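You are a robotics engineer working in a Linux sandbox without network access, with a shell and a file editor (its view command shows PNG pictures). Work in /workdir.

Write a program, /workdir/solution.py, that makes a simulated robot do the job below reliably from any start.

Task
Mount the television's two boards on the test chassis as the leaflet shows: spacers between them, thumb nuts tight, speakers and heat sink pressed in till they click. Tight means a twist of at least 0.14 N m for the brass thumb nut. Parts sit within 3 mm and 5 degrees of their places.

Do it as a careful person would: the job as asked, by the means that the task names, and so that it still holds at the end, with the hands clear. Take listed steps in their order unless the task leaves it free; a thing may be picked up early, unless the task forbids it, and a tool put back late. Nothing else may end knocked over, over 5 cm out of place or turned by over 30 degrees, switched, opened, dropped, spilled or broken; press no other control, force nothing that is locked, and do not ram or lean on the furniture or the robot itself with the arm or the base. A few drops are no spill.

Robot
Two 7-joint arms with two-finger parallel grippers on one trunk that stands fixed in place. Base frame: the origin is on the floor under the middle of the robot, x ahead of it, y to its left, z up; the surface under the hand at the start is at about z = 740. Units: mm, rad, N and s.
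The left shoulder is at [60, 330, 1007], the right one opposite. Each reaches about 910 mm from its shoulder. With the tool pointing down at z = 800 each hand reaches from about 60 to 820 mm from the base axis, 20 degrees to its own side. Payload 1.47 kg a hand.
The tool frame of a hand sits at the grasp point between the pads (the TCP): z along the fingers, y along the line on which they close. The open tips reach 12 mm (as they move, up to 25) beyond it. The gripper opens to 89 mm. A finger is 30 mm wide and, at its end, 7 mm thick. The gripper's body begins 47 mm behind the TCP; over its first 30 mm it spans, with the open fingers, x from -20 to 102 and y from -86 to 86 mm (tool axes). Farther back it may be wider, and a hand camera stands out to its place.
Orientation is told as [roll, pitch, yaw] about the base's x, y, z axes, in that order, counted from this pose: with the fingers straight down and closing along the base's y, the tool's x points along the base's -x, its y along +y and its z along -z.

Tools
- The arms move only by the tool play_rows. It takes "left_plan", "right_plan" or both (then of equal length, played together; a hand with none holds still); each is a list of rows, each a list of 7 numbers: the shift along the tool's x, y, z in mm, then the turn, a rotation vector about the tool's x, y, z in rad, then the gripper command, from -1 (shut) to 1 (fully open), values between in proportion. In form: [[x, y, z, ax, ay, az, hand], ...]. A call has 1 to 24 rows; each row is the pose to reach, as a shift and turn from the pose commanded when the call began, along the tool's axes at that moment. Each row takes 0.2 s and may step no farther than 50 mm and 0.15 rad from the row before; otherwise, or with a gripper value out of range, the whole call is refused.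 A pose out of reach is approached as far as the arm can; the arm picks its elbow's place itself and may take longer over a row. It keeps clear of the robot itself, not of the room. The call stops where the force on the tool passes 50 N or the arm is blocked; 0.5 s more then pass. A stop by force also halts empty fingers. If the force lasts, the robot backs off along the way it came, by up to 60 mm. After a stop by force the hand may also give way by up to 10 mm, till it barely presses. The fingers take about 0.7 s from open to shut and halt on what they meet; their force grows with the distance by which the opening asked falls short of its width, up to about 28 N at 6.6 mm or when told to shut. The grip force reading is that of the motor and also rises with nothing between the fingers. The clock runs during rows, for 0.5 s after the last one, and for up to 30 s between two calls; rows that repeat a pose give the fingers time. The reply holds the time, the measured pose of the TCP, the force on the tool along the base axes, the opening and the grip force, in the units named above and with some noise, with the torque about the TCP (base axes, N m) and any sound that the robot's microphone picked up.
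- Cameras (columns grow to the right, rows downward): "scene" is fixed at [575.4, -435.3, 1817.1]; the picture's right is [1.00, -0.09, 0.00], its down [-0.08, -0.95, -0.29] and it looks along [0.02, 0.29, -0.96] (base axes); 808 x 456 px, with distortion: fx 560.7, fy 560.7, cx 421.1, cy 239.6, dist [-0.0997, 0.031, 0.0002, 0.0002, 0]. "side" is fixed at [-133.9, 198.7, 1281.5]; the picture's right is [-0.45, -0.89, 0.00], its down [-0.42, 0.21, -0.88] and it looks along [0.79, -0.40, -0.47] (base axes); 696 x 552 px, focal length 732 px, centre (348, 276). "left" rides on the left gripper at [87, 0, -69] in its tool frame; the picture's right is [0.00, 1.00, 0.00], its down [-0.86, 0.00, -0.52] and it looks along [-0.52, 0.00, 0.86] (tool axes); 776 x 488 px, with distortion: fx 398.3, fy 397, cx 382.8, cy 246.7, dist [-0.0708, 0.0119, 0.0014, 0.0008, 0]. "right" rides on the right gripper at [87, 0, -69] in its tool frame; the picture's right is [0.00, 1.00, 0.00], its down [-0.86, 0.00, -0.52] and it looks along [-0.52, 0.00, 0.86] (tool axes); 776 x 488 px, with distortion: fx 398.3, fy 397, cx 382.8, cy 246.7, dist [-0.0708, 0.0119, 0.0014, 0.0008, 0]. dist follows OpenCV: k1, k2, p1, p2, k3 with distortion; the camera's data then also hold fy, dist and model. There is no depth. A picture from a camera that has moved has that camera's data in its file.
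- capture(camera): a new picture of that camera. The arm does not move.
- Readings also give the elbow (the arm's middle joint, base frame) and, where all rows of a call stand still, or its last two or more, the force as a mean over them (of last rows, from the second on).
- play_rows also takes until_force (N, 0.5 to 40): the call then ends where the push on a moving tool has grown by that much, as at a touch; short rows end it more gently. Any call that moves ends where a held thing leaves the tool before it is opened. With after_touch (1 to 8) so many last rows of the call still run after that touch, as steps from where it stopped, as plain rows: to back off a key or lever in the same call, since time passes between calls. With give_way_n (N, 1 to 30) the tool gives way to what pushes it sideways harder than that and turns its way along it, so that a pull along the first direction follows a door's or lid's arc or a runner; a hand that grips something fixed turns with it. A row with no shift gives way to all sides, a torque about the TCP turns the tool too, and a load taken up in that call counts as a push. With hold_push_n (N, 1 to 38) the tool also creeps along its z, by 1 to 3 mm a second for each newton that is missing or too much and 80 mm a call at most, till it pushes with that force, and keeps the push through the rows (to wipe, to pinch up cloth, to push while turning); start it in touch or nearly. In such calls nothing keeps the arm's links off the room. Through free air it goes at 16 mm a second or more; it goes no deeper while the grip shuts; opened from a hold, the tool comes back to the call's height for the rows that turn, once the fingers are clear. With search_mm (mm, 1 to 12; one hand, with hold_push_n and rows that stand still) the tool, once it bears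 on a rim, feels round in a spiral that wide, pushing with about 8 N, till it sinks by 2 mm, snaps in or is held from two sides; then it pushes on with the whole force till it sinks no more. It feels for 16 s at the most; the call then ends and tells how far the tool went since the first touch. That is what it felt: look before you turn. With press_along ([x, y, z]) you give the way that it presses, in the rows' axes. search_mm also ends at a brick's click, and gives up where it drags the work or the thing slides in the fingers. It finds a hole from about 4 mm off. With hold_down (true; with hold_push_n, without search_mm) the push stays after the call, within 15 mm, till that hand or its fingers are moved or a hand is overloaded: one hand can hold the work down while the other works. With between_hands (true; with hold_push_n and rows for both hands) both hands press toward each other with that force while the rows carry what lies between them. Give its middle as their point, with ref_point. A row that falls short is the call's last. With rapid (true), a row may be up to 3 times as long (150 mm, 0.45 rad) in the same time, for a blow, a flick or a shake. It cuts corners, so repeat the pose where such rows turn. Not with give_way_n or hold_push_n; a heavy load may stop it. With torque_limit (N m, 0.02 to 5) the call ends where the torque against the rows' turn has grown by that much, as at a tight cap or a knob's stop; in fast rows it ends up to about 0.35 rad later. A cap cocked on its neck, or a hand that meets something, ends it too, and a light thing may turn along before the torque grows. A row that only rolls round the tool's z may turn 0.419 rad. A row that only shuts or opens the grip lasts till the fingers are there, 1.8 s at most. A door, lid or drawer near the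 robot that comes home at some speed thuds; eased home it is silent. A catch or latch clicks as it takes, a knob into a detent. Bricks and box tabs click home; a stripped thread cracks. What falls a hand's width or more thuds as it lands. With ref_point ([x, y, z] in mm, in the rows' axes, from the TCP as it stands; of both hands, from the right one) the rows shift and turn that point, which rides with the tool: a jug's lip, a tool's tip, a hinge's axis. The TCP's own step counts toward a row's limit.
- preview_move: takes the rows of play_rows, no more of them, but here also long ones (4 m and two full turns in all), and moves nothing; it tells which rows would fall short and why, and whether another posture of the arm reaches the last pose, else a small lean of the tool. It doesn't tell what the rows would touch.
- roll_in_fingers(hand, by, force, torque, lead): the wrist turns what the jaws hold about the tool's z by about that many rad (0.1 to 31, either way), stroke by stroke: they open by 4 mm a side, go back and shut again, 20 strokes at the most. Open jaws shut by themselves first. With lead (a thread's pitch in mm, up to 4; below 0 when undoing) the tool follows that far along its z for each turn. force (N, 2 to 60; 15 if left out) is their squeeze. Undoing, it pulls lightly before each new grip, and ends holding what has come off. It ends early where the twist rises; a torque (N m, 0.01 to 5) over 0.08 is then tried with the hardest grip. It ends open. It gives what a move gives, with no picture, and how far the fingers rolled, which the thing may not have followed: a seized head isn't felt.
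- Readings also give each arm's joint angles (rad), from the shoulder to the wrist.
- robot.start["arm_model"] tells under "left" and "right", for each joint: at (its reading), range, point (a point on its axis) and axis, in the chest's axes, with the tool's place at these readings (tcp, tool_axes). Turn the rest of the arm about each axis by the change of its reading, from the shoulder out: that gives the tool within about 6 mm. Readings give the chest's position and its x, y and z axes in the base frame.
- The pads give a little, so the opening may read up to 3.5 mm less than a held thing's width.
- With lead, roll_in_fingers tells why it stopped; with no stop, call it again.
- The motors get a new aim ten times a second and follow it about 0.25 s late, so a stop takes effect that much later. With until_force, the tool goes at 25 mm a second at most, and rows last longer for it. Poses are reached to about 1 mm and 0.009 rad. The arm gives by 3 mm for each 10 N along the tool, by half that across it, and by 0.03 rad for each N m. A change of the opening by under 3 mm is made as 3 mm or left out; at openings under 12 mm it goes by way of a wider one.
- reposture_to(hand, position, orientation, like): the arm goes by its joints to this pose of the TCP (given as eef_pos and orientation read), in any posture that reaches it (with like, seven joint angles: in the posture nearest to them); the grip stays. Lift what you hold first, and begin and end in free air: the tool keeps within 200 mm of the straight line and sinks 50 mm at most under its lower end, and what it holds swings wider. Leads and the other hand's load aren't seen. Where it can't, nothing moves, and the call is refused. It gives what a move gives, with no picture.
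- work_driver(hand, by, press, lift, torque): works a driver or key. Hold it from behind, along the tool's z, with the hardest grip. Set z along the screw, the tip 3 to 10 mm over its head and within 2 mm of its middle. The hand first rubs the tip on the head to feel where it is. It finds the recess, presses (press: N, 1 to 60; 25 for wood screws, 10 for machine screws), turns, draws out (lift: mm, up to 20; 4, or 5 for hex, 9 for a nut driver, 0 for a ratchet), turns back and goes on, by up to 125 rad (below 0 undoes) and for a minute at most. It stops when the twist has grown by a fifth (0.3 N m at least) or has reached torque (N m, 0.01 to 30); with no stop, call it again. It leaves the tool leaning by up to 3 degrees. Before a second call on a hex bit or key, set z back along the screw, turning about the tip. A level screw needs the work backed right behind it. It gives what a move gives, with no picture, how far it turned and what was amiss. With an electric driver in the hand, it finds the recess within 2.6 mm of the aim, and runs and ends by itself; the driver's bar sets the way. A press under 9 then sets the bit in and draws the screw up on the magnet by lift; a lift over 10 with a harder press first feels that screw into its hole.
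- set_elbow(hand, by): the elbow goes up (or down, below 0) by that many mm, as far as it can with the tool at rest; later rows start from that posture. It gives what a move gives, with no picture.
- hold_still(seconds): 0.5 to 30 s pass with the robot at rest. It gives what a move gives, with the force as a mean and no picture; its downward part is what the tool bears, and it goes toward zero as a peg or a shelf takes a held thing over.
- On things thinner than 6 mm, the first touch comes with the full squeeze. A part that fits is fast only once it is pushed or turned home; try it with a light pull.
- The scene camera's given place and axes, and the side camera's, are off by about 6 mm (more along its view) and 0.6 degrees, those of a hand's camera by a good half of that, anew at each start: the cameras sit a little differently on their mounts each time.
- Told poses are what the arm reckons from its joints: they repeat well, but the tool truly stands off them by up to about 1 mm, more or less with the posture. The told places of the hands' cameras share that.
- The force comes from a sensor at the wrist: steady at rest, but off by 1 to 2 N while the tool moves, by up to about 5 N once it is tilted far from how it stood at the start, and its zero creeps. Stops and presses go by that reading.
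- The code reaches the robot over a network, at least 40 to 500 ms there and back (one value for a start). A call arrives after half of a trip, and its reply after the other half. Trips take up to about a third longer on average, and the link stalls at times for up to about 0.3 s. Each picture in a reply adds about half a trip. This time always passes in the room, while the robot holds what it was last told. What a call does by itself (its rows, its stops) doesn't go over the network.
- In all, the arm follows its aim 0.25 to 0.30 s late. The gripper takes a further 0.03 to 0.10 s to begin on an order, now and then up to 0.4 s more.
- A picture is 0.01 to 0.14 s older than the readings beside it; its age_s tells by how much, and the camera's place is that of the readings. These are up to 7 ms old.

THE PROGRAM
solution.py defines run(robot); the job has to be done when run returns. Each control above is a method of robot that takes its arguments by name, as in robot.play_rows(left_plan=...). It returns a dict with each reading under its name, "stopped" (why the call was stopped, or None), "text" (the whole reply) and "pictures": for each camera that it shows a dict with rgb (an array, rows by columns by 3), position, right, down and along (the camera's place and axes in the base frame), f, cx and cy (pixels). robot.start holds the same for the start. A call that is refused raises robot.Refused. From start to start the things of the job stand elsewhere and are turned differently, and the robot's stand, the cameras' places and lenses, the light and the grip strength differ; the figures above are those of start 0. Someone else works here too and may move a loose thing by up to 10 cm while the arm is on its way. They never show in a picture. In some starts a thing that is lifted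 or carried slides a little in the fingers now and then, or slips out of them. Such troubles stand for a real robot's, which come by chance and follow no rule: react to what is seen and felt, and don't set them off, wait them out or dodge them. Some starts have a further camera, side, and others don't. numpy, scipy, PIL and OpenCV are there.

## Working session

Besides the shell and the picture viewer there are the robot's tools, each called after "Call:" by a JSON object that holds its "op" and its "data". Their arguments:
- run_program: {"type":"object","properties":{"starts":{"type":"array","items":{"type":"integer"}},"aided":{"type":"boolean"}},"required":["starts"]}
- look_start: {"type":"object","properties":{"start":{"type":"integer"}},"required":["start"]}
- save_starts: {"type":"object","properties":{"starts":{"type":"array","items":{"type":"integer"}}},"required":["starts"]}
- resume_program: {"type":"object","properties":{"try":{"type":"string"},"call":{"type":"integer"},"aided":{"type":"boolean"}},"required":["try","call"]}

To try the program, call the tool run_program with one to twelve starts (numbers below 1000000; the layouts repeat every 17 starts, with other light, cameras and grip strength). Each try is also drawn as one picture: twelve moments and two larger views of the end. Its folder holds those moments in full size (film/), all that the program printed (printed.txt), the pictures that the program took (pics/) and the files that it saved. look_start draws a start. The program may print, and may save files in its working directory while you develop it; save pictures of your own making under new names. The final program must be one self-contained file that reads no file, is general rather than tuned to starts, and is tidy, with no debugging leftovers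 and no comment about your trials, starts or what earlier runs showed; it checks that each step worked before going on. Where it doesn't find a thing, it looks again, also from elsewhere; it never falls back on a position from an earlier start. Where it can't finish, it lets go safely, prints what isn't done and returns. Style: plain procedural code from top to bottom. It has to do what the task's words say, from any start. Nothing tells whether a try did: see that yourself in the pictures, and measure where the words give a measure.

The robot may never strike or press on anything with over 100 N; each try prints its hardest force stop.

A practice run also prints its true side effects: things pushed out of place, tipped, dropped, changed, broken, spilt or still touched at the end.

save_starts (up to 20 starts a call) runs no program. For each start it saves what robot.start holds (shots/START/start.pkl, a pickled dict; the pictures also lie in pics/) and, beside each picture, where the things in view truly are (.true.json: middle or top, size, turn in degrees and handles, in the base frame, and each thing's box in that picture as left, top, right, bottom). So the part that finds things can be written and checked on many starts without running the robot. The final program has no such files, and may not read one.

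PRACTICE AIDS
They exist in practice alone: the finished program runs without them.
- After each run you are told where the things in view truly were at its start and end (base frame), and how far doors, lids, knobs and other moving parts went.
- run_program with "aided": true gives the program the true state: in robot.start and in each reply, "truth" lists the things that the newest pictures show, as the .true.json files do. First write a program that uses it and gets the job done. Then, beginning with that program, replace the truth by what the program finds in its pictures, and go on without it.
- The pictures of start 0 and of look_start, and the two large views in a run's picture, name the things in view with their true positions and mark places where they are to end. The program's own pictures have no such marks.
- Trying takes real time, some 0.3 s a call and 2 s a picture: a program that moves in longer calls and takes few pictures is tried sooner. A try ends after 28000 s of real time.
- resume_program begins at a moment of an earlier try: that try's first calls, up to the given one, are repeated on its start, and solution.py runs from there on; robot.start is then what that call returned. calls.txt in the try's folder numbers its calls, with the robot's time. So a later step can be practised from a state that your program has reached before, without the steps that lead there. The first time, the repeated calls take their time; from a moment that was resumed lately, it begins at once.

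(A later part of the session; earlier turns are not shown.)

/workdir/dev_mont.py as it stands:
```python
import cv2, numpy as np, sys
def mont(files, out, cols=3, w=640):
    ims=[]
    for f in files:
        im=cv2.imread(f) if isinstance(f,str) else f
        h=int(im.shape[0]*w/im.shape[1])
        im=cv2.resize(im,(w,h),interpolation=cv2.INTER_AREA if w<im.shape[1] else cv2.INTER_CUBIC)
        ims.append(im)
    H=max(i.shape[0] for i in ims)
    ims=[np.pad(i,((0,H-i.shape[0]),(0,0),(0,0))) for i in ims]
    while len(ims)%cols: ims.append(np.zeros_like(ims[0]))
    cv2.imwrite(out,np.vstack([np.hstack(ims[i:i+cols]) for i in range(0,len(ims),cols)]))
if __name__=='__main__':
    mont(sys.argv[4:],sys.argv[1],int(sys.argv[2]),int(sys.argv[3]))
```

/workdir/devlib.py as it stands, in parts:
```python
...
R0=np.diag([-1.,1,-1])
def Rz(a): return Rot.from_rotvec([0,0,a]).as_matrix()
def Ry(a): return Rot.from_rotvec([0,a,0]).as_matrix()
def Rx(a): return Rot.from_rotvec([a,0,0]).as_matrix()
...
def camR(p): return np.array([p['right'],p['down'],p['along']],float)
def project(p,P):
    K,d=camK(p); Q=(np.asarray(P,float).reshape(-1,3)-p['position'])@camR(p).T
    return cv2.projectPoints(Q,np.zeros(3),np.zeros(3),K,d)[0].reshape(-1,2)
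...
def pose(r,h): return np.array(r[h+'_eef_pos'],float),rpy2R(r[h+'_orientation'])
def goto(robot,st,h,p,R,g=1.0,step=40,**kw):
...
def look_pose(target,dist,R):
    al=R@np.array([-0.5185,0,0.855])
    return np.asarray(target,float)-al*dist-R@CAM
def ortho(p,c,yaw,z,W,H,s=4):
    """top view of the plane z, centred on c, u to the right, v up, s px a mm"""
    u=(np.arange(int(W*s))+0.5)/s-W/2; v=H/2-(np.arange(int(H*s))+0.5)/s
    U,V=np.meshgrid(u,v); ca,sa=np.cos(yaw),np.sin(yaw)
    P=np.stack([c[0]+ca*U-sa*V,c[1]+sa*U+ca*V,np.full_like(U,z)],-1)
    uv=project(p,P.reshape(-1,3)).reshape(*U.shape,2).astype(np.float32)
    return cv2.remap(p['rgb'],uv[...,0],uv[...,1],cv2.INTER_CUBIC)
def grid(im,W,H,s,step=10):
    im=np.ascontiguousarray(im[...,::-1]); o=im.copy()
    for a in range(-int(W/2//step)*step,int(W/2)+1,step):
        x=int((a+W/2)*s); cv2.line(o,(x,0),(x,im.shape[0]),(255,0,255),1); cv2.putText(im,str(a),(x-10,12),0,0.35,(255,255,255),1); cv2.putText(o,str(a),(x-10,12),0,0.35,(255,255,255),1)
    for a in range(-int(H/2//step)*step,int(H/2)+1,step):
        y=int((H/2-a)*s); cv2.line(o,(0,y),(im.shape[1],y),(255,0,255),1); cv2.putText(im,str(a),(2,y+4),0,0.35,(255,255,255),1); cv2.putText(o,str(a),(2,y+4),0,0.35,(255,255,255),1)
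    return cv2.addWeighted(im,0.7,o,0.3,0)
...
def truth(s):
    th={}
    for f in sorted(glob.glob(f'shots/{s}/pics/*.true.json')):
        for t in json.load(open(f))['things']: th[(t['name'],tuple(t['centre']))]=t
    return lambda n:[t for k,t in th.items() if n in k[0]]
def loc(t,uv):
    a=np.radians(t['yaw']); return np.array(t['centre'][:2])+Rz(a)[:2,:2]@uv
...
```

```bash
cd /workdir
cat > solution.py <<'E'
import sys; sys.path.insert(0,'/workdir')
from devlib import *
def toolR(al,tilt=0,roll=0):
    return Rz(al)@Ry(-tilt)@Rx(roll)@np.diag([1.,-1,-1])
def run(robot):
    st=robot.start
    shots=[]
    h='right'
    def cap(tag):
        r=robot.capture(camera=h); p=dict(r['pictures'][h]); p['tcp']=pose(st,h); p['gap']=st[h+'_finger_gap']; p['tag']=tag; shots.append(p); return r
    st=goto(robot,st,'left',[300,420,1100],R0)
    st=goto(robot,st,h,[430,-250,1000],toolR(np.radians(90)))
    for tag,t,dist in (('chassis',[482,-163,750],260),('boards',[435,-496,762],240),('parts',[440,77,750],240)):
        for al,tilt in ((90,20),(45,0),(0,30),(-45,10),(-90,20),(0,0)):
            R=toolR(np.radians(al),np.radians(tilt))
            st=goto(robot,st,h,look_pose(t,dist,R),R)
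            print(tag,al,tilt,st['stopped'],st['right_eef_pos'],st['right_joint angles'])
            cap(tag)
        st=goto(robot,st,h,pose(st,h)[0]+[0,0,60],R)
    # lift the orange board off and look at the ribs
    R=toolR(0)
    st=goto(robot,st,h,[362,-495,900],R,-0.2)
    st=goto(robot,st,h,[362,-495,791],R,-0.2)
    cap('open')
    st=goto(robot,st,h,[362,-495,791],R,-1); print(st['text'])
    cap('held')
    st=goto(robot,st,h,[362,-495,880],R,-1); print(st['text'])
    cap('held')
    st=goto(robot,st,h,[330,-230,880],R,-1)
    st=goto(robot,st,h,[330,-230,780],R,-1)
    st=goto(robot,st,h,[330,-230,765],R,-1,step=2,until_force=3); print(st['stopped'],st['right_eef_pos'])
    st=goto(robot,st,h,pose(st,h)[0],R,-0.2)
    st=goto(robot,st,h,[330,-230,900],R,-0.2)
    for al,tilt in ((0,30),(-60,0),(60,0)):
        R=toolR(np.radians(al),np.radians(tilt))
        st=goto(robot,st,h,look_pose([400,-496,755],230,R),R)
        cap('rest')
    pickle.dump(shots,open('shots.pkl','wb'))
E
```

```text
(no output)
```

Call:
{"op": "run_program", "data": {"starts": [12]}}

```text
start 12: the program ran to its end; ended at 83 s after 59 calls; force stops 1, the hardest at 50 N; side effects: none; picture: runs/005_start12/film.png
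truly, at the start (base frame, mm): steel test chassis middle [482.0, -163.0, 771.0], turned -90.0 degrees; orange television supply board middle [362.0, -495.0, 771.0], turned -91.0 degrees; green television signal board middle [508.0, -497.0, 770.0], turned -91.0 degrees; white nylon spacer middle [460.0, 123.0, 761.0], turned -91.0 degrees; white nylon spacer middle [458.0, 31.0, 761.0], turned -91.0 degrees; white nylon spacer middle [410.0, 124.0, 761.0], turned -91.0 degrees; white nylon spacer middle [408.0, 32.0, 761.0], turned -91.0 degrees; brass thumb nut middle [409.0, 78.0, 754.0], turned -91.0 degrees; brass thumb nut middle [357.0, 125.0, 754.0], turned -91.0 degrees; brass thumb nut middle [356.0, 79.0, 754.0], turned -91.0 degrees; brass thumb nut middle [374.0, 15.0, 754.0], turned -70.0 degrees; finned heat sink middle [459.0, 77.0, 756.0], turned -91.0 degrees; black oblong speaker middle [542.0, 110.0, 759.0], turned -91.0 degrees; black oblong speaker middle [540.0, 40.0, 759.0], turned -91.0 degrees; pegged parts board middle [459.0, 77.0, 748.0], turned -91.0 degrees; white spinner cap middle [595.0, -264.0, 1378.0], turned -90.0 degrees
truly, at the end (base frame, mm): steel test chassis middle [482.0, -163.0, 771.0], turned -90.0 degrees; orange television supply board middle [333.0, -230.0, 751.0], turned -90.0 degrees; green television signal board middle [508.0, -497.0, 770.0], turned -91.0 degrees; white nylon spacer middle [460.0, 123.0, 761.0], turned -91.0 degrees; white nylon spacer middle [458.0, 31.0, 761.0], turned -91.0 degrees; white nylon spacer middle [410.0, 124.0, 761.0], turned -91.0 degrees; white nylon spacer middle [408.0, 32.0, 761.0], turned -91.0 degrees; brass thumb nut middle [409.0, 78.0, 754.0], turned -91.0 degrees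; brass thumb nut middle [357.0, 125.0, 754.0], turned -91.0 degrees; brass thumb nut middle [356.0, 79.0, 754.0], turned -91.0 degrees; brass thumb nut middle [374.0, 15.0, 754.0], turned -70.0 degrees; finned heat sink middle [459.0, 77.0, 756.0], turned -91.0 degrees; black oblong speaker middle [542.0, 110.0, 759.0], turned -91.0 degrees; black oblong speaker middle [540.0, 40.0, 759.0], turned -91.0 degrees; ribbed board rest middle [435.0, -496.0, 750.0], turned -91.0 degrees; television leaflet middle [737.0, -287.0, 873.0], turned -87.0 degrees
3, -0.515, 0.836, 1.679]
boards 0 0 None [473.0, -494.9, 898.3] [0.065, 0.003, -0.447, 2.244, 0.009, 0.894, -0.4]
parts 90 20 None [442.5, 66.3, 889.6] [0.719, 0.222, 0.019, 2.075, 0.415, 0.653, -1.134]
parts 45 0 None [467.5, 102.3, 887.6] [0.983, 0.492, -0.206, 1.621, 0.115, 1.033, -0.045]
parts 0 30 None [404.2, 78.0, 886.4] [1.494, 0.19, -0.532, 2.201, -0.656, 0.564, 1.508]
parts -45 10 None [448.6, 67.6, 890.1] [1.314, 0.419, -0.52, 1.787, 0.028, 0.998, 1.606]
parts -90 20 None [440.5, 87.7, 891.2] [1.333, 0.7, -0.599, 1.375, 0.136, 1.424, 2.335]
parts 0 0 None [475.7, 77.4, 885.5] [1.025, 0.468, -0.298, 1.676, 0.159, 1.021, 0.668]
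time_s: 62.9
left_eef_pos: [299.5, 420.1, 1100.1]
left_orientation: [0.0, 0.0, 0.0]
left_contact_force: [-0.2, -0.1, 0.1]
left_torque: [0.02, -0.01, -0.01]
left_finger_gap: 88.8
left_gripper_force: 0.0
left_joint angles: [0.829, -1.054, -0.581, 2.234, -0.518, 1.843, -2.779]
left_elbow: [-75.9, 521.0, 1189.9]
right_eef_pos: [365.3, -495.4, 796.4]
right_orientation: [0.002, -0.002, -3.138]
right_contact_force: [-3.0, 2.1, 18.3]
right_torque: [0.14, 0.03, -0.02]
right_finger_gap: 14.8
right_gripper_force: 27.9
right_joint angles: [0.803, -0.222, -1.358, 2.667, -0.419, 0.562, -0.194]
right_elbow: [60.0, -404.0, 1295.0]
right joints allow a turn about the tool's z of: [3.491, -3.316]
chest position: [-0.4, 0.2, 1006.8]
chest axes: [[1.0, 0.0, 0.0004], [0.0, 1.0, -0.0003], [-0.0004, 0.0003, 1.0]]
stops so far: 1, the hardest at 50 N
time_s: 64.6
left_eef_pos: [300.0, 419.7, 1100.2]
left_orientation: [0.0, 0.0, 0.0]
left_contact_force: [-0.1, 0.0, 0.0]
left_torque: [0.0, -0.01, -0.01]
left_finger_gap: 88.8
left_gripper_force: 0.1
left_joint angles: [0.829, -1.054, -0.581, 2.234, -0.518, 1.843, -2.779]
left_elbow: [-75.9, 521.0, 1189.9]
right_eef_pos: [358.4, -494.8, 874.2]
right_orientation: [0.003, 0.0, 3.137]
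right_contact_force: [0.2, -0.2, -1.8]
right_torque: [0.02, 0.01, 0.01]
right_finger_gap: 14.8
right_gripper_force: 27.9
right_joint angles: [0.48, -0.518, -0.976, 2.609, -0.546, 0.918, -0.07]
right_elbow: [-25.9, -424.1, 1276.0]
right joints allow a turn about the tool's z of: [3.491, -3.491]
chest position: [0.1, -0.1, 1006.8]
chest axes: [[1.0, -0.0001, -0.0001], [0.0001, 1.0, 0.0], [0.0001, 0.0, 1.0]]
stops so far: 1, the hardest at 50 N
stopped in row 3 (right hand): the force on the tool changed by as much as was asked; the commanded pose now lies on the row's line, as far along as the tool got [329.4, -229.9, 781.1]
```

```bash
cd /workdir; head -14 runs/005_start12/printed.txt; sed -n 38,50p runs/005_start12/calls.txt; python3 - <<'E'
from devlib import *
from dev_mont import mont
sh=pickle.load(open('runs/005_start12/shots.pkl','rb'))
for s in sh[18:]: print(s['tag'],s['tcp'][0],s['gap'])
mont([s['rgb'][...,::-1] for s in sh[18:]],'v/a.png',3,660)
E
```

```text
chassis 90 20 None [482.6, -170.1, 911.1] [1.33, -0.079, -1.091, 2.297, 0.372, 0.834, -1.578]
chassis 45 0 None [515.7, -130.2, 902.6] [1.37, 0.291, -1.023, 2.032, 0.3, 0.972, -0.586]
chassis 0 30 None [446.7, -162.7, 907.1] [1.063, -0.36, -0.639, 2.662, -1.042, 0.478, 1.279]
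chassis -45 10 None [496.6, -177.1, 909.2] [1.173, 0.007, -0.775, 2.232, -0.209, 0.853, 1.319]
chassis -90 20 None [482.2, -155.4, 910.2] [1.285, 0.208, -0.798, 2.03, -0.175, 1.138, 2.143]
chassis 0 0 None [529.6, -163.0, 903.2] [0.932, 0.194, -0.62, 2.039, 0.141, 0.944, 0.234]
boards 90 20 None [433.6, -506.7, 903.5] [1.114, -0.469, -1.592, 2.187, -0.173, 1.115, -1.922]
boards 45 0 None [461.3, -469.9, 897.6] [0.805, -0.143, -1.117, 2.323, -0.178, 0.883, -0.981]
boards 0 30 None [399.8, -495.8, 899.4] [0.169, -0.606, -0.855, 2.862, -0.422, 0.302, -0.302]
boards -45 10 None [444.1, -504.3, 901.9] [0.061, -0.195, -0.461, 2.477, -0.239, 0.688, 0.559]
boards -90 20 None [434.7, -486.1, 902.8] [-0.051, -0.178, -0.194, 2.463, -0.515, 0.836, 1.679]
boards 0 0 None [473.0, -494.9, 898.3] [0.065, 0.003, -0.447, 2.244, 0.009, 0.894, -0.4]
parts 90 20 None [442.5, 66.3, 889.6] [0.719, 0.222, 0.019, 2.075, 0.415, 0.653, -1.134]
parts 45 0 None [467.5, 102.3, 887.6] [0.983, 0.492, -0.206, 1.621, 0.115, 1.033, -0.045]
38 51.9 s capture
39 55.1 s play_rows
40 55.3 s capture
41 56.5 s play_rows
42 60.2 s play_rows
43 61.7 s play_rows
44 61.9 s capture
45 62.9 s play_rows
46 63.1 s capture
47 64.6 s play_rows
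48 64.8 s capture
49 67.8 s play_rows
50 69.2 s play_rows
open [ 361.9 -493.5  797.4] 36.0
held [ 365.3 -495.4  796.4] 14.8
held [ 358.4 -494.8  874.2] 14.8
rest [ 364.  -496.5  882. ] 88.8
rest [ 416.2 -523.3  883.1] 88.8
rest [ 416.3 -468.1  882.3] 88.8
```

View /workdir/v/a.png

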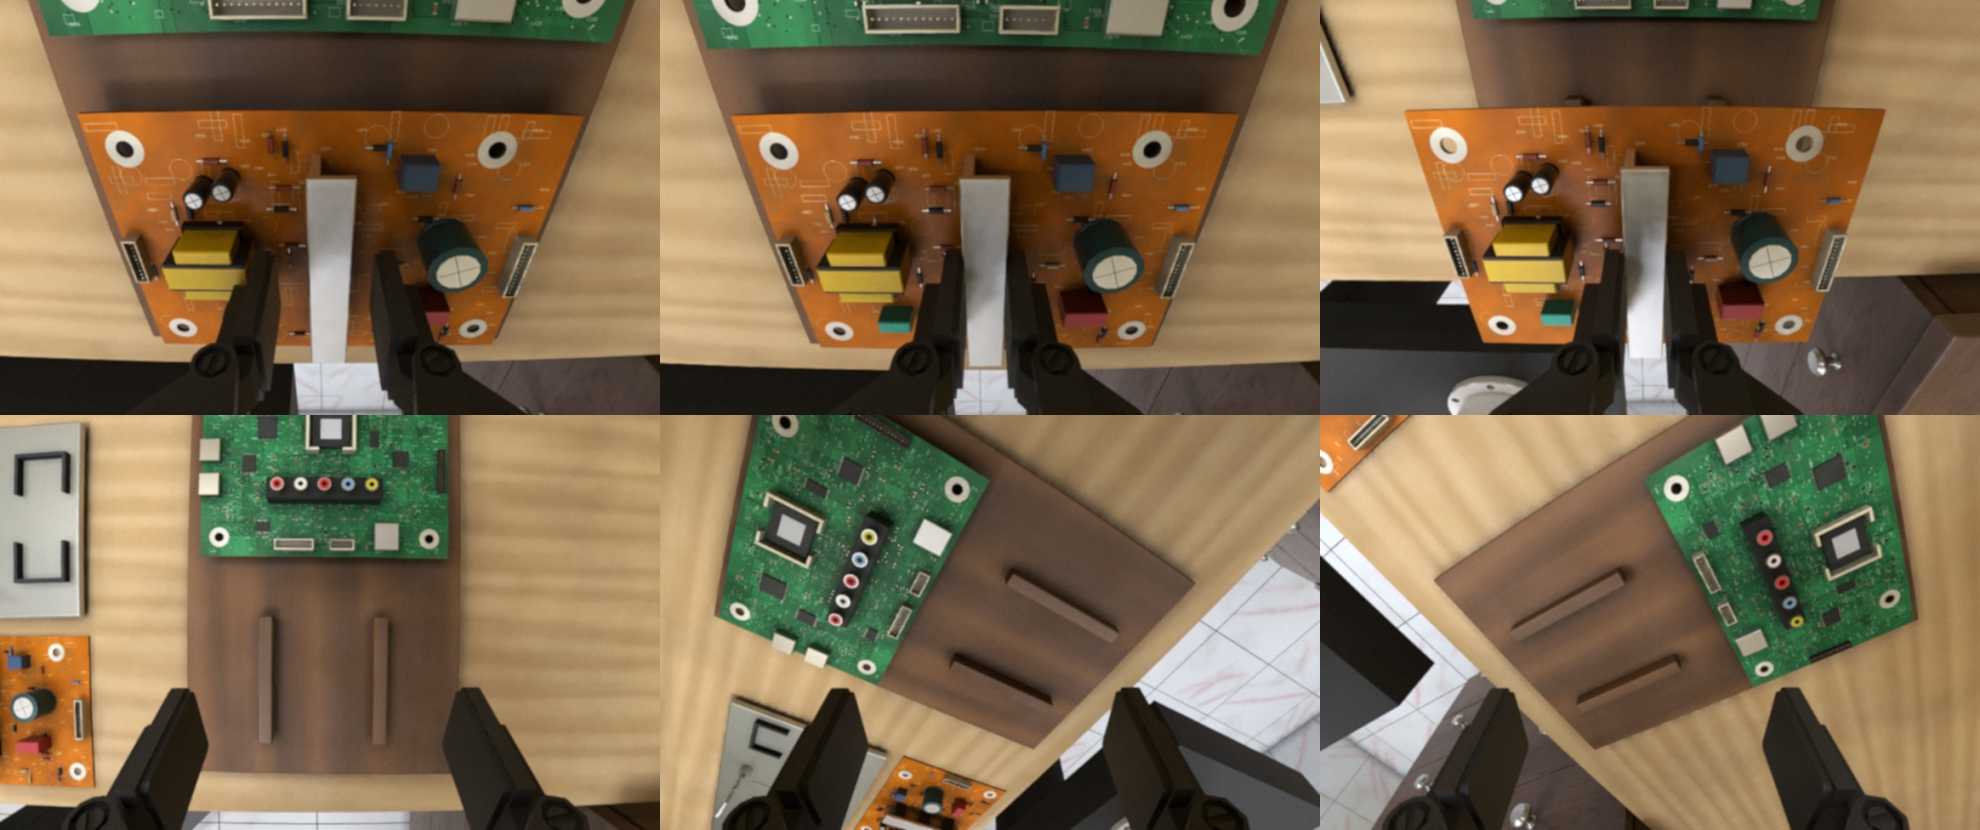

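```bash
cd /workdir; cat > dev_ba.py <<'E'
from devlib import *
from scipy.optimize import least_squares
def fixcam(p,c):
    q=dict(p); A=camR(p); A2=Rot.from_rotvec(c[3:]).as_matrix().T@A
    q['position']=np.asarray(p['position'])+A.T@c[:3]; q['right'],q['down'],q['along']=A2; return q
def ring_centre(p,xy,z,r0,r1):
    c=np.array(xy,float); s=5
    for it in range(2):
        im=ortho(p,c,0,z,40,40,s).astype(np.float32)[...,2]
        yy,xx=np.mgrid[-50:51,-50:51]/s; rr=np.hypot(xx,yy)
        T=cv2.GaussianBlur(((rr>r0)&(rr<r1)).astype(np.float32),(0,0),2)
        m=cv2.matchTemplate(im,T,cv2.TM_CCOEFF_NORMED); _,sc,_,(x,y)=cv2.minMaxLoc(m)
        if not(0<x<m.shape[1]-1 and 0<y<m.shape[0]-1): return None,0
        dx=(m[y,x-1]-m[y,x+1])/2/(m[y,x-1]-2*m[y,x]+m[y,x+1]); dy=(m[y-1,x]-m[y+1,x])/2/(m[y-1,x]-2*m[y,x]+m[y+1,x])
        c=c+[(x+dx+50+.5)/s-20,20-(y+dy+50+.5)/s]
    return project(p,[*c,z])[0],sc
if __name__=='__main__':
    sh=pickle.load(open('runs/005_start12/shots.pkl','rb')); get=truth(12)
    H=[(-72,-47),(72,-47),(-72,47),(58,47)]
    pts=[[*loc(get(n)[0],h),762] for n in('orange','green') for h in H]
    sp=[[*t['centre'][:2],774] for t in get('spacer')]
    X=np.array(pts+sp); obs=[]
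    for i,p in enumerate(sh[:18]):
        for j,x in enumerate(X):
            uv=project(p,x)[0]
            if (p['tag']=='boards')!=(j<8) or not(20<uv[0]<756 and 20<uv[1]<468): continue
            uv,sc=ring_centre(p,x[:2],x[2],3.2,7 if j<8 else 6.5)
            if sc>(0.8 if j<8 else 0.55): obs.append((i,j,uv))
    print(len(obs))
    def res(v):
        c=v[:6]; Y=v[6:].reshape(-1,3); cams=[fixcam(p,c) for p in sh[:18]]
        return np.r_[np.concatenate([project(cams[i],Y[j])[0]-uv for i,j,uv in obs]),(Y-X)[:,2]*0.5,(Y-X).ravel()*0.01]
    r=least_squares(res,np.r_[np.zeros(6),X.ravel()],loss='soft_l1',f_scale=0.5,x_scale=np.r_[1,1,1,.003,.003,.003,np.ones(X.size)])
    print(r.x[:6]); Y=r.x[6:].reshape(-1,3); print(Y.round(2))
    e=r.fun[:2*len(obs)].reshape(-1,2)
    for i in range(18):
        k=[n for n,o in enumerate(obs) if o[0]==i]
        if k: print(i,len(k),e[k].mean(0).round(2),e[k].std(0).round(2))
    for b in (0,4):
        u=Y[b+1]-Y[b]; a=np.arctan2(u[1],u[0]); print(np.degrees(a),((Y[b:b+4]-Y[b])@Rz(a)).round(2).tolist(), Y[b]+Rz(a)@[72,47,0])
    pickle.dump([fixcam(p,r.x[:6]) for p in sh],open('v/shots12.pkl','wb'))
E
python3 dev_ba.py
```

```text
64
[ 8.84296599e-01 -8.04406802e-01 -6.81882456e+00  1.27060586e-03
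 -2.33806895e-04  2.89215036e-03]
[[ 316.01 -421.91  762.71]
 [ 314.09 -565.57  762.74]
 [ 409.96 -423.16  762.53]
 [ 408.25 -552.81  762.76]
 [ 461.86 -423.91  762.55]
 [ 459.95 -567.41  762.74]
 [ 555.44 -425.29  762.95]
 [ 553.87 -554.64  762.52]
 [ 458.94  123.26  773.46]
 [ 457.15   31.05  774.19]
 [ 408.97  124.13  773.69]
 [ 407.2    32.02  774.03]]
1 1 [ 0.15 -0.15] [0. 0.]
2 2 [-0.51  0.6 ] [0.2  0.05]
5 2 [ 0.62 -0.3 ] [0.07 0.08]
6 6 [-0.05 -0.87] [0.18 0.38]
7 7 [ 0.05 -0.07] [0.19 0.16]
8 8 [-0.41  0.29] [0.15 0.15]
9 7 [ 0.15 -0.17] [0.15 0.08]
10 6 [-0.53 -0.03] [0.12 0.06]
11 8 [0.55 0.08] [0.08 0.13]
12 3 [0.31 0.13] [0.12 0.09]
13 2 [0.01 0.23] [0.11 0.06]
14 3 [-0.17  0.14] [0.05 0.04]
15 4 [-0.   -0.14] [0.07 0.08]
16 4 [0.03 0.18] [0.2  0.05]
17 1 [0.08 0.18] [0. 0.]
-90.76485546566492 [[0.0, 0.0, 0.0], [143.68, 0.0, 0.04], [-0.0, 93.95, -0.17], [129.66, 93.98, 0.05]] [ 362.04756227 -494.53130696  762.70696796]
-90.76060541512919 [[0.0, 0.0, 0.0], [143.52, -0.0, 0.19], [0.14, 93.59, 0.4], [129.5, 93.75, -0.03]] [ 507.89567472 -496.52376454  762.55196037]
```

```bash
cd /workdir; python3 - <<'E'
from devlib import *
sh=pickle.load(open('v/shots12.pkl','rb'))
a=np.radians(-90.76)
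ims=[grid(ortho(sh[8],[507.9,-496.5],a,762.3,190,140,5),190,140,5),grid(ortho(sh[8],[362.05,-494.5],a,762.3,190,140,5),190,140,5)]
r1=np.hstack(ims)
ims=[grid(ortho(sh[11],[507.9,-496.5],a,778,190,140,5),190,140,5),grid(ortho(sh[11],[362.05,-494.5],a,782,190,140,5),190,140,5)]
cv2.imwrite('v/a.png',np.vstack([r1,np.hstack(ims)]))
a=np.radians(-90)
cv2.imwrite('v/b.png',np.vstack([grid(ortho(sh[i],[482,-163],a,750,330,170,5),330,170,5) for i in (2,5)]))
E
```

```text
(no output)
```

View /workdir/v/a.png

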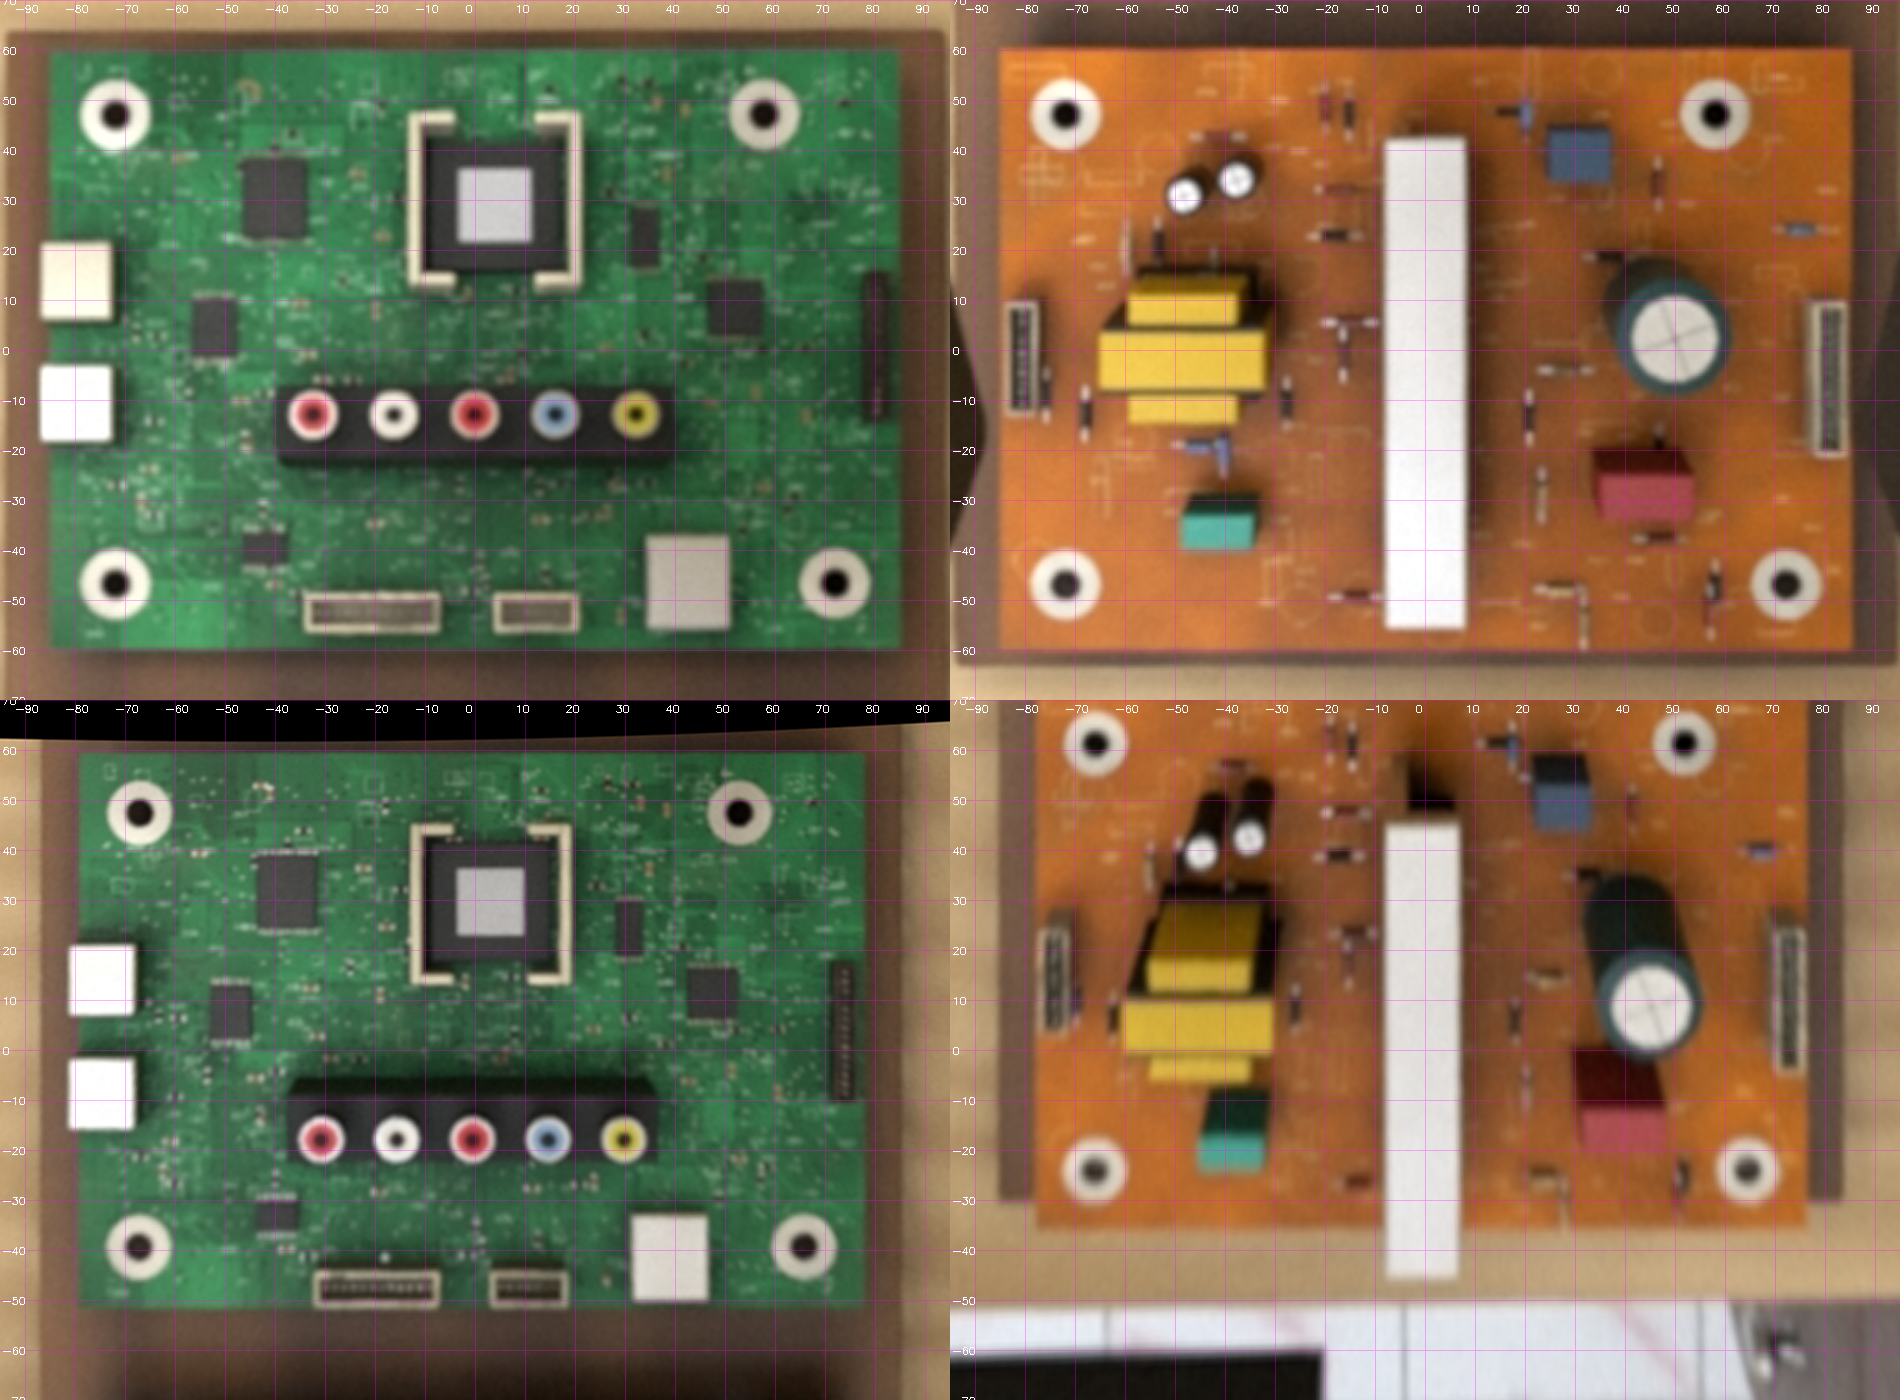

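View /workdir/v/b.png

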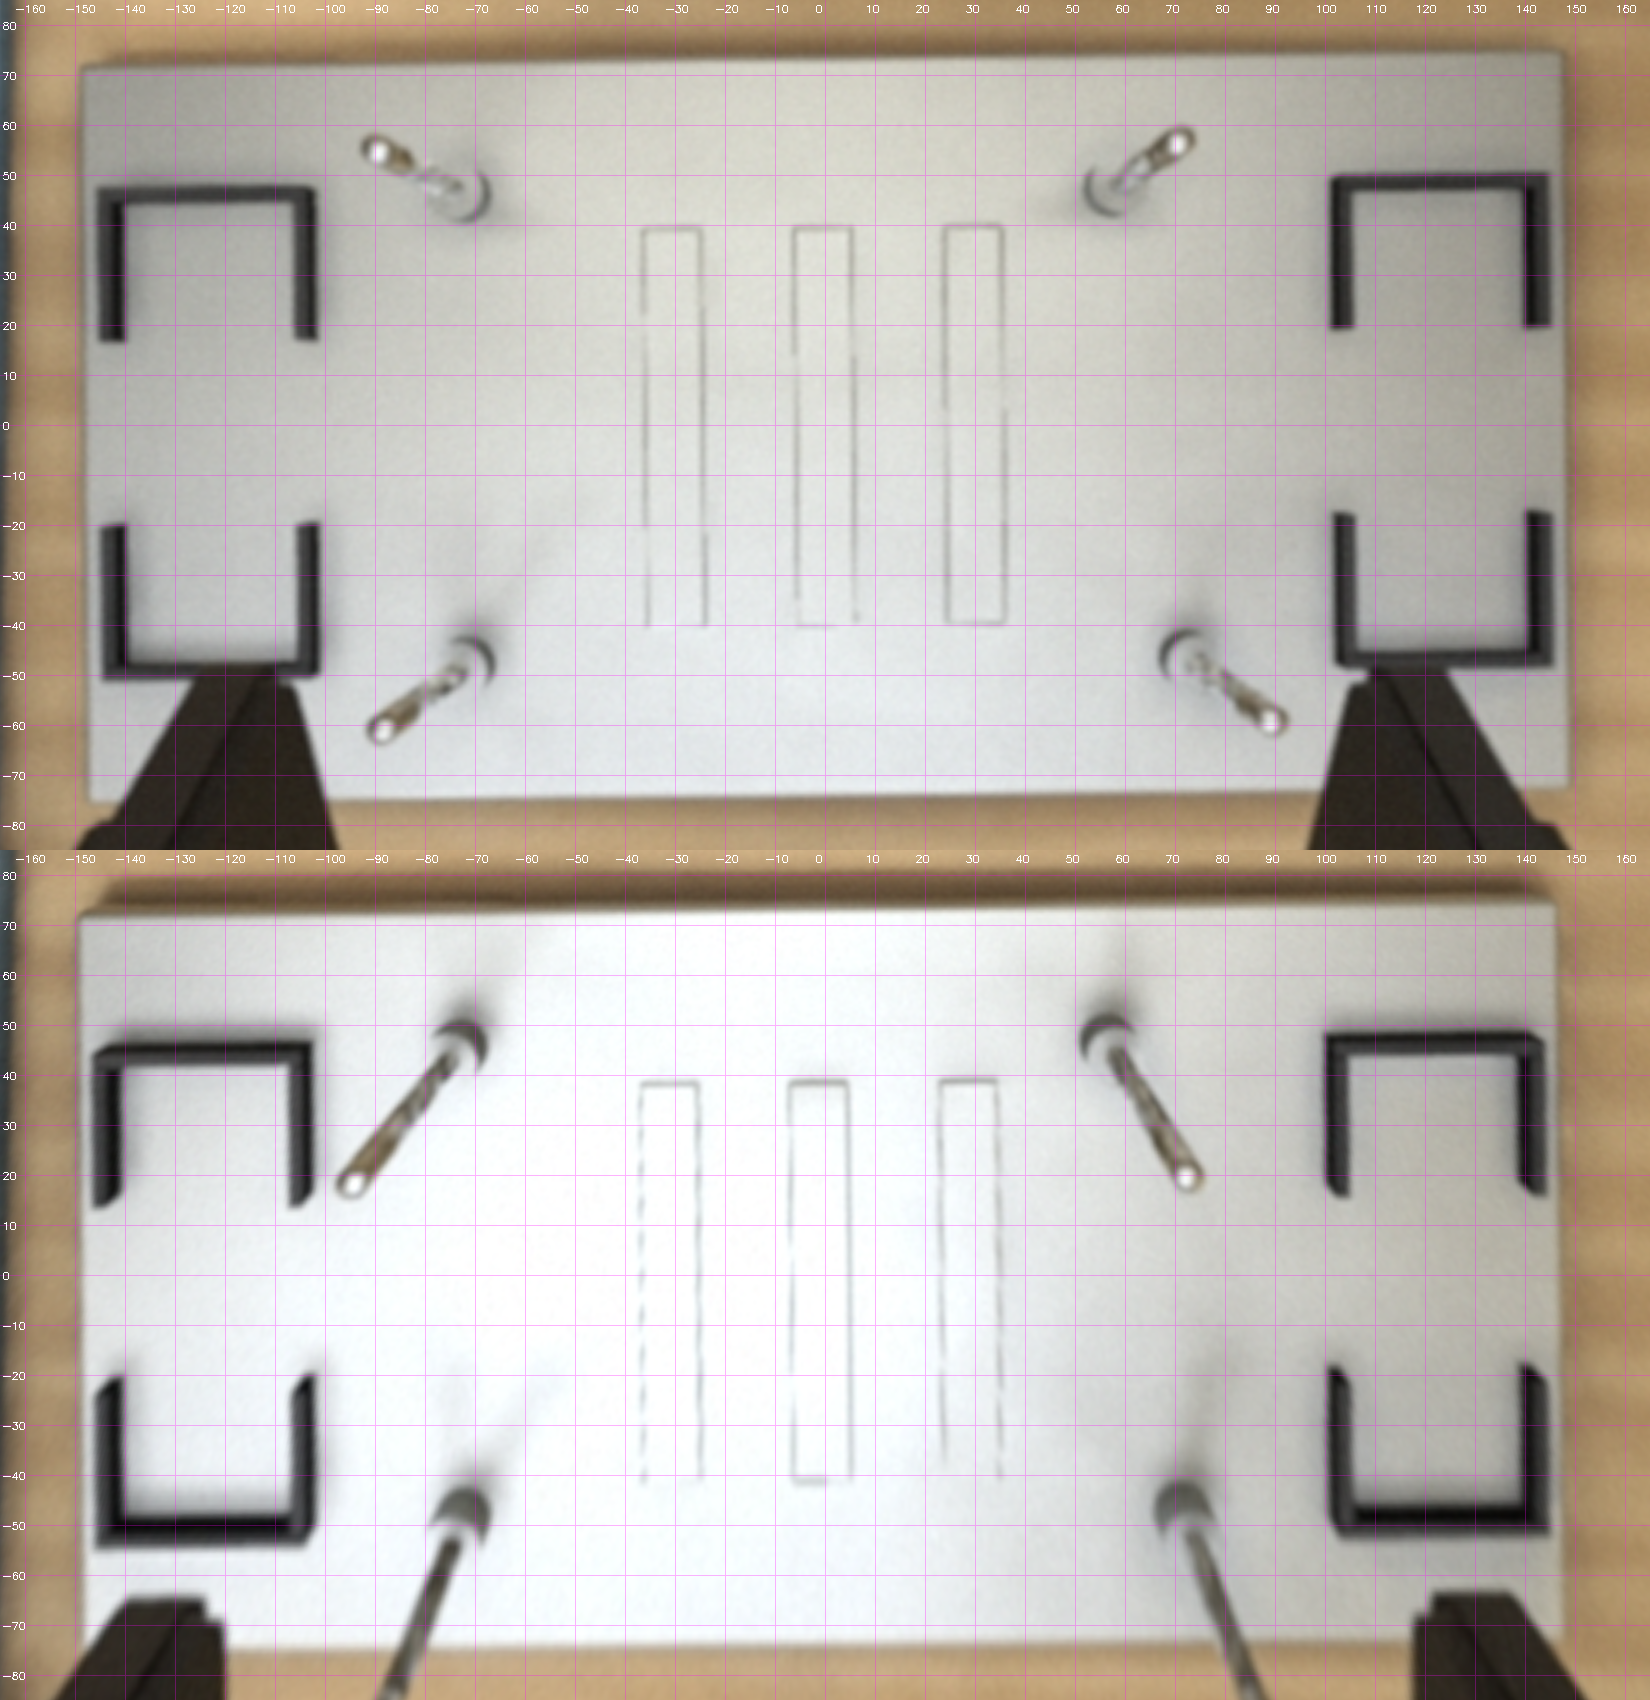

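```bash
cd /workdir; cat >> devlib.py <<'E'
def toolR(al,tilt=0,roll=0):
    return Rz(al)@Ry(-tilt)@Rx(roll)@np.diag([1.,-1,-1])
E
cat > solution.py <<'E'
import sys,os; sys.path.insert(0,'/workdir')
from devlib import *
np.set_printoptions(precision=2,suppress=True,linewidth=200)
def run(robot):
    st=robot.start
    h='right'
    def tr(n):
        r=robot.capture(camera='scene'); return [(t['centre'],t['yaw']) for t in r['truth'] if n in t['name']]
    c=[t for t in st['truth'] if 'chassis' in t['name']][0]
    st=goto(robot,st,'left',[250,380,1100],R0)
    al=np.radians(c['yaw']+90); R=toolR(al,0.15)
    st=goto(robot,st,h,[560,-100,950],R)
    for k,T in enumerate(([600,-60,880],[650,-120,860])):
        T=np.array(T,float); Rv=toolR(al)
        for i in range(5):
            st=goto(robot,st,h,T,Rv); p,Ra=pose(st,h)
            print('settle',p-T,1000*Rot.from_matrix(Ra@Rv.T).as_rotvec(),st['time_s'])
        st=robot.hold_still(seconds=1); print('still',pose(st,h)[0]-T)
        for i in range(4):
            st=robot.play_rows(right_plan=[[0,0,2*(j+1),0,0,0,1] for j in range(5)],until_force=5); p,Ra=pose(st,h)
            print('down',p-T,1000*Rot.from_matrix(Ra@Rv.T).as_rotvec(),st['time_s'])
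    print(robot.preview_move(right_plan=[[300,0,0,0,0,0,1]]))
    xy=loc(c,(0,-15))
    st=goto(robot,st,h,[*xy,860],R); print(st['right_eef_pos'],xy)
    st=goto(robot,st,h,[*xy,775],R)
    st=goto(robot,st,h,[*xy,750],R,step=2,until_force=5); print(st['stopped'],st['right_eef_pos'])
    st=robot.play_rows(right_plan=[[0,0,0,0,0,0,1]]*5,hold_push_n=25); print(st['text'].split('right_eef_pos')[1])
    d=R.T@(Rz(al)@[-50,0,0])
    for k in range(2):
        st=robot.play_rows(right_plan=[[*(float(x) for x in d*(j+1)/10),0,0,0,1] for j in range(10)],hold_push_n=25); print(st['stopped'],st['right_eef_pos'],st['right_contact_force'],st['time_s'],tr('chassis'))
    st=goto(robot,st,h,pose(st,h)[0]+[0,0,80],R)
    print(tr('chassis'))
E
```

```text
(no output)
```

Call:
{"op": "run_program", "data": {"starts": [5], "aided": true}}

```text
start 5: the program ran to its end; ended at 55 s after 33 calls; force stops 0; side effects: none; picture: runs/006_start5/film.png
truly, at the start (base frame, mm): steel test chassis middle [716.0, 25.0, 771.0], turned -45.0 degrees; orange television supply board middle [820.0, -263.0, 771.0], turned -42.0 degrees; green television signal board middle [919.0, -155.0, 770.0], turned -42.0 degrees; white nylon spacer middle [445.0, 186.0, 761.0], turned -46.0 degrees; white nylon spacer middle [508.0, 119.0, 761.0], turned -46.0 degrees; white nylon spacer middle [408.0, 151.0, 761.0], turned -46.0 degrees; white nylon spacer middle [472.0, 84.0, 761.0], turned -46.0 degrees; brass thumb nut middle [440.0, 118.0, 754.0], turned -46.0 degrees; brass thumb nut middle [370.0, 115.0, 754.0], turned -46.0 degrees; brass thumb nut middle [402.0, 81.0, 754.0], turned -46.0 degrees; brass thumb nut middle [431.0, 35.0, 754.0], turned 121.0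 degrees; finned heat sink middle [476.0, 152.0, 756.0], turned -46.0 degrees; black oblong speaker middle [512.0, 234.0, 759.0], turned -46.0 degrees; black oblong speaker middle [560.0, 183.0, 759.0], turned -46.0 degrees; pegged parts board middle [476.0, 152.0, 748.0], turned -46.0 degrees
truly, at the end (base frame, mm): steel test chassis middle [691.0, 4.0, 771.0], turned -41.0 degrees; orange television supply board middle [820.0, -263.0, 771.0], turned -42.0 degrees; green television signal board middle [919.0, -155.0, 770.0], turned -42.0 degrees; white nylon spacer middle [445.0, 186.0, 761.0], turned -46.0 degrees; white nylon spacer middle [508.0, 119.0, 761.0], turned -46.0 degrees; white nylon spacer middle [408.0, 151.0, 761.0], turned -46.0 degrees; white nylon spacer middle [472.0, 84.0, 761.0], turned -46.0 degrees; brass thumb nut middle [440.0, 118.0, 754.0], turned -46.0 degrees; brass thumb nut middle [370.0, 115.0, 754.0], turned -46.0 degrees; brass thumb nut middle [402.0, 81.0, 754.0], turned -46.0 degrees; brass thumb nut middle [431.0, 35.0, 754.0], turned 121.0 degrees; finned heat sink middle [476.0, 152.0, 756.0], turned -46.0 degrees; black oblong speaker middle [512.0, 234.0, 759.0], turned -46.0 degrees; black oblong speaker middle [560.0, 183.0, 759.0], turned -46.0 degrees; pegged parts board middle [476.0, 152.0, 748.0], turned -46.0 degrees; television leaflet middle [936.0, 107.0, 873.0], turned -45.0 degrees
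truly, parts that move: door turns from 0 (shut) to 100 (open) degrees: 0 at the start, 0 to 0 on the way, 0 at the end
-46.0, 'tilt': 0, 'foot_top_z': [748.0, 774.0]}, {'name': 'brass thumb nut', 'centre': [440.0, 118.0, 754.0], 'size': [20.0, 20.0, 13.0], 'yaw': -46.0, 'tilt': 0, 'foot_top_z': [748.0, 761.0]}, {'name': 'brass thumb nut', 'centre': [370.0, 115.0, 754.0], 'size': [20.0, 20.0, 13.0], 'yaw': -46.0, 'tilt': 0, 'foot_top_z': [748.0, 761.0]}, {'name': 'brass thumb nut', 'centre': [402.0, 81.0, 754.0], 'size': [20.0, 20.0, 13.0], 'yaw': -46.0, 'tilt': 0, 'foot_top_z': [748.0, 761.0]}, {'name': 'brass thumb nut', 'centre': [431.0, 35.0, 754.0], 'size': [20.0, 20.0, 13.0], 'yaw': 121.0, 'tilt': 0, 'foot_top_z': [748.0, 761.0]}, {'name': 'finned heat sink', 'centre': [476.0, 152.0, 756.0], 'size': [28.0, 28.0, 16.0], 'yaw': -46.0, 'tilt': 0, 'foot_top_z': [748.0, 764.0]}, {'name': 'black oblong speaker', 'centre': [512.0, 234.0, 759.0], 'size': [34.0, 90.0, 22.0], 'yaw': -46.0, 'tilt': 0, 'foot_top_z': [748.0, 770.0]}, {'name': 'black oblong speaker', 'centre': [560.0, 183.0, 759.0], 'size': [34.0, 90.0, 22.0], 'yaw': -46.0, 'tilt': 0, 'foot_top_z': [748.0, 770.0]}, {'name': 'ribbed board rest', 'centre': [870.0, -209.0, 750.0], 'size': [200.0, 290.0, 20.0], 'yaw': -42.0, 'tilt': 0, 'foot_top_z': [740.0, 760.0]}, {'name': 'pegged parts board', 'centre': [476.0, 152.0, 748.0], 'size': [140.0, 270.0, 17.0], 'yaw': -46.0, 'tilt': 0, 'foot_top_z': [740.0, 757.0]}], 'pictures': {}}
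[706.1, 14.5, 860.3] [705.39  14.39]
stopped in row 9 (right hand): the force on the tool changed by as much as was asked; the commanded pose now lies on the row's line, as far along as the tool got [705.5, 15.1, 763.9]
: [710.2, 17.2, 763.0]
right_orientation: [-0.005, 0.159, -2.358]
right_contact_force: [-7.9, -4.8, 21.9]
right_mean force: [-6.55, -3.96, 15.65]
right_torque: [-0.07, 0.51, 0.05]
right_finger_gap: 90.0
right_gripper_force: 1.8
right_joint angles: [0.49, 1.122, -0.028, 0.937, 0.094, 0.937, -0.353]
right_elbow: [314.0, -195.7, 1087.0]
right joints allow a turn about the tool's z of: [3.665, -2.967]
chest position: [-0.4, -0.3, 1006.9]
chest axes: [[1.0, 0.0, 0.0007], [0.0, 1.0, 0.0001], [-0.0007, -0.0001, 1.0]]
stopped in row 10 (right hand): the arm was blocked; the commanded pose is now the measured one [686.7, -5.3, 762.1] [-1.2, -1.0, 3.5] 48.9 [([708.0, 14.0, 771.0], -46.0)]
stopped in row 10 (right hand): the arm was blocked; the commanded pose is now the measured one [668.2, -20.7, 763.1] [0.0, -0.8, 1.6] 52.5 [([692.0, 4.0, 771.0], -41.0)]
[([691.0, 4.0, 771.0], -41.0)]
```

```bash
cd /workdir; head -31 runs/006_start5/printed.txt | cut -c1-600
```

```text
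settle [-0.2  0.5  0.6] [-3.55 -6.36 -3.81] 7.9
settle [-0.2 -0.4  0.5] [2.1  7.78 6.18] 8.9
settle [0.2 0.6 0. ] [ 4.24 -2.84 -3.8 ] 10.7
settle [ 0.6 -0.5 -0.1] [-3.54 -6.36 -1.81] 11.7
settle [-0.9  0.5 -0.3] [2.1  4.96 7.19] 12.6
still [-0.7  0.4 -0.2]
down [ -0.6   0.4 -10.6] [0.68 6.37 7.18] 16.1
down [ -0.3   0.2 -20.5] [0.68 6.37 7.18] 17.9
down [ -0.2   0.4 -31.2] [0.68 6.37 7.18] 19.7
down [ -0.5   0.3 -40.5] [0.68 6.37 7.18] 21.4
settle [-0.8  0.8 -0.1] [-3.55 -6.36 -4.81] 23.7
settle [-0.1 -1.1  0.1] [ 0.72  6.36 -4.82] 25.5
settle [0.5 0.  0.7] [ 4.96 -2.1   9.2 ] 26.6
settle [-0.3 -0.2 -0.5] [-0.7   3.54 -5.81] 27.6
settle [ 0.  -0.3  0.4] [ 1.42 -4.24  4.19] 28.5
still [-0.1 -0.4  0.4]
down [  0.1  -0.1 -10.3] [ 1.42 -4.24  4.19] 32.0
down [  0.3  -0.2 -20.4] [ 1.42 -4.24  4.19] 33.8
down [  0.2   0.1 -29.9] [ 1.42 -4.24  4.19] 35.5
down [  0.    0.1 -40.5] [ 1.42 -4.24  4.19] 37.3
{'stopped': None, 'text': 'right hand would fall short: row 1 (row 1: the arm is stretched; short by 195.0 mm and 0.0 rad; no clear posture reaches the last pose from here)', 'right hand would fall short': 'row 1 (row 1: the arm is stretched; short by 195.0 mm and 0.0 rad; no clear posture reaches the last pose from here)', 'truth': [{'name': 'steel test chassis', 'centre': [716.0, 25.0, 771.0], 'size': [300.0, 150.0, 62.0], 'yaw': -45.0, 'tilt': 0, 'foot_top_z': [740.0, 802.0]}, {'name': 'orange television supply board', 'centre': [820.0, -263.0, 771.0], 'size': [170.0, 120.0, 22.0], 'yaw': -
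[706.1, 14.5, 860.3] [705.39  14.39]
stopped in row 9 (right hand): the force on the tool changed by as much as was asked; the commanded pose now lies on the row's line, as far along as the tool got [705.5, 15.1, 763.9]
: [710.2, 17.2, 763.0]
right_orientation: [-0.005, 0.159, -2.358]
right_contact_force: [-7.9, -4.8, 21.9]
right_mean force: [-6.55, -3.96, 15.65]
right_torque: [-0.07, 0.51, 0.05]
right_finger_gap: 90.0
right_gripper_force: 1.8
right_joint angles: [0.49, 1.122, -0.028, 0.937, 0.094, 0.937, -0.353]
```

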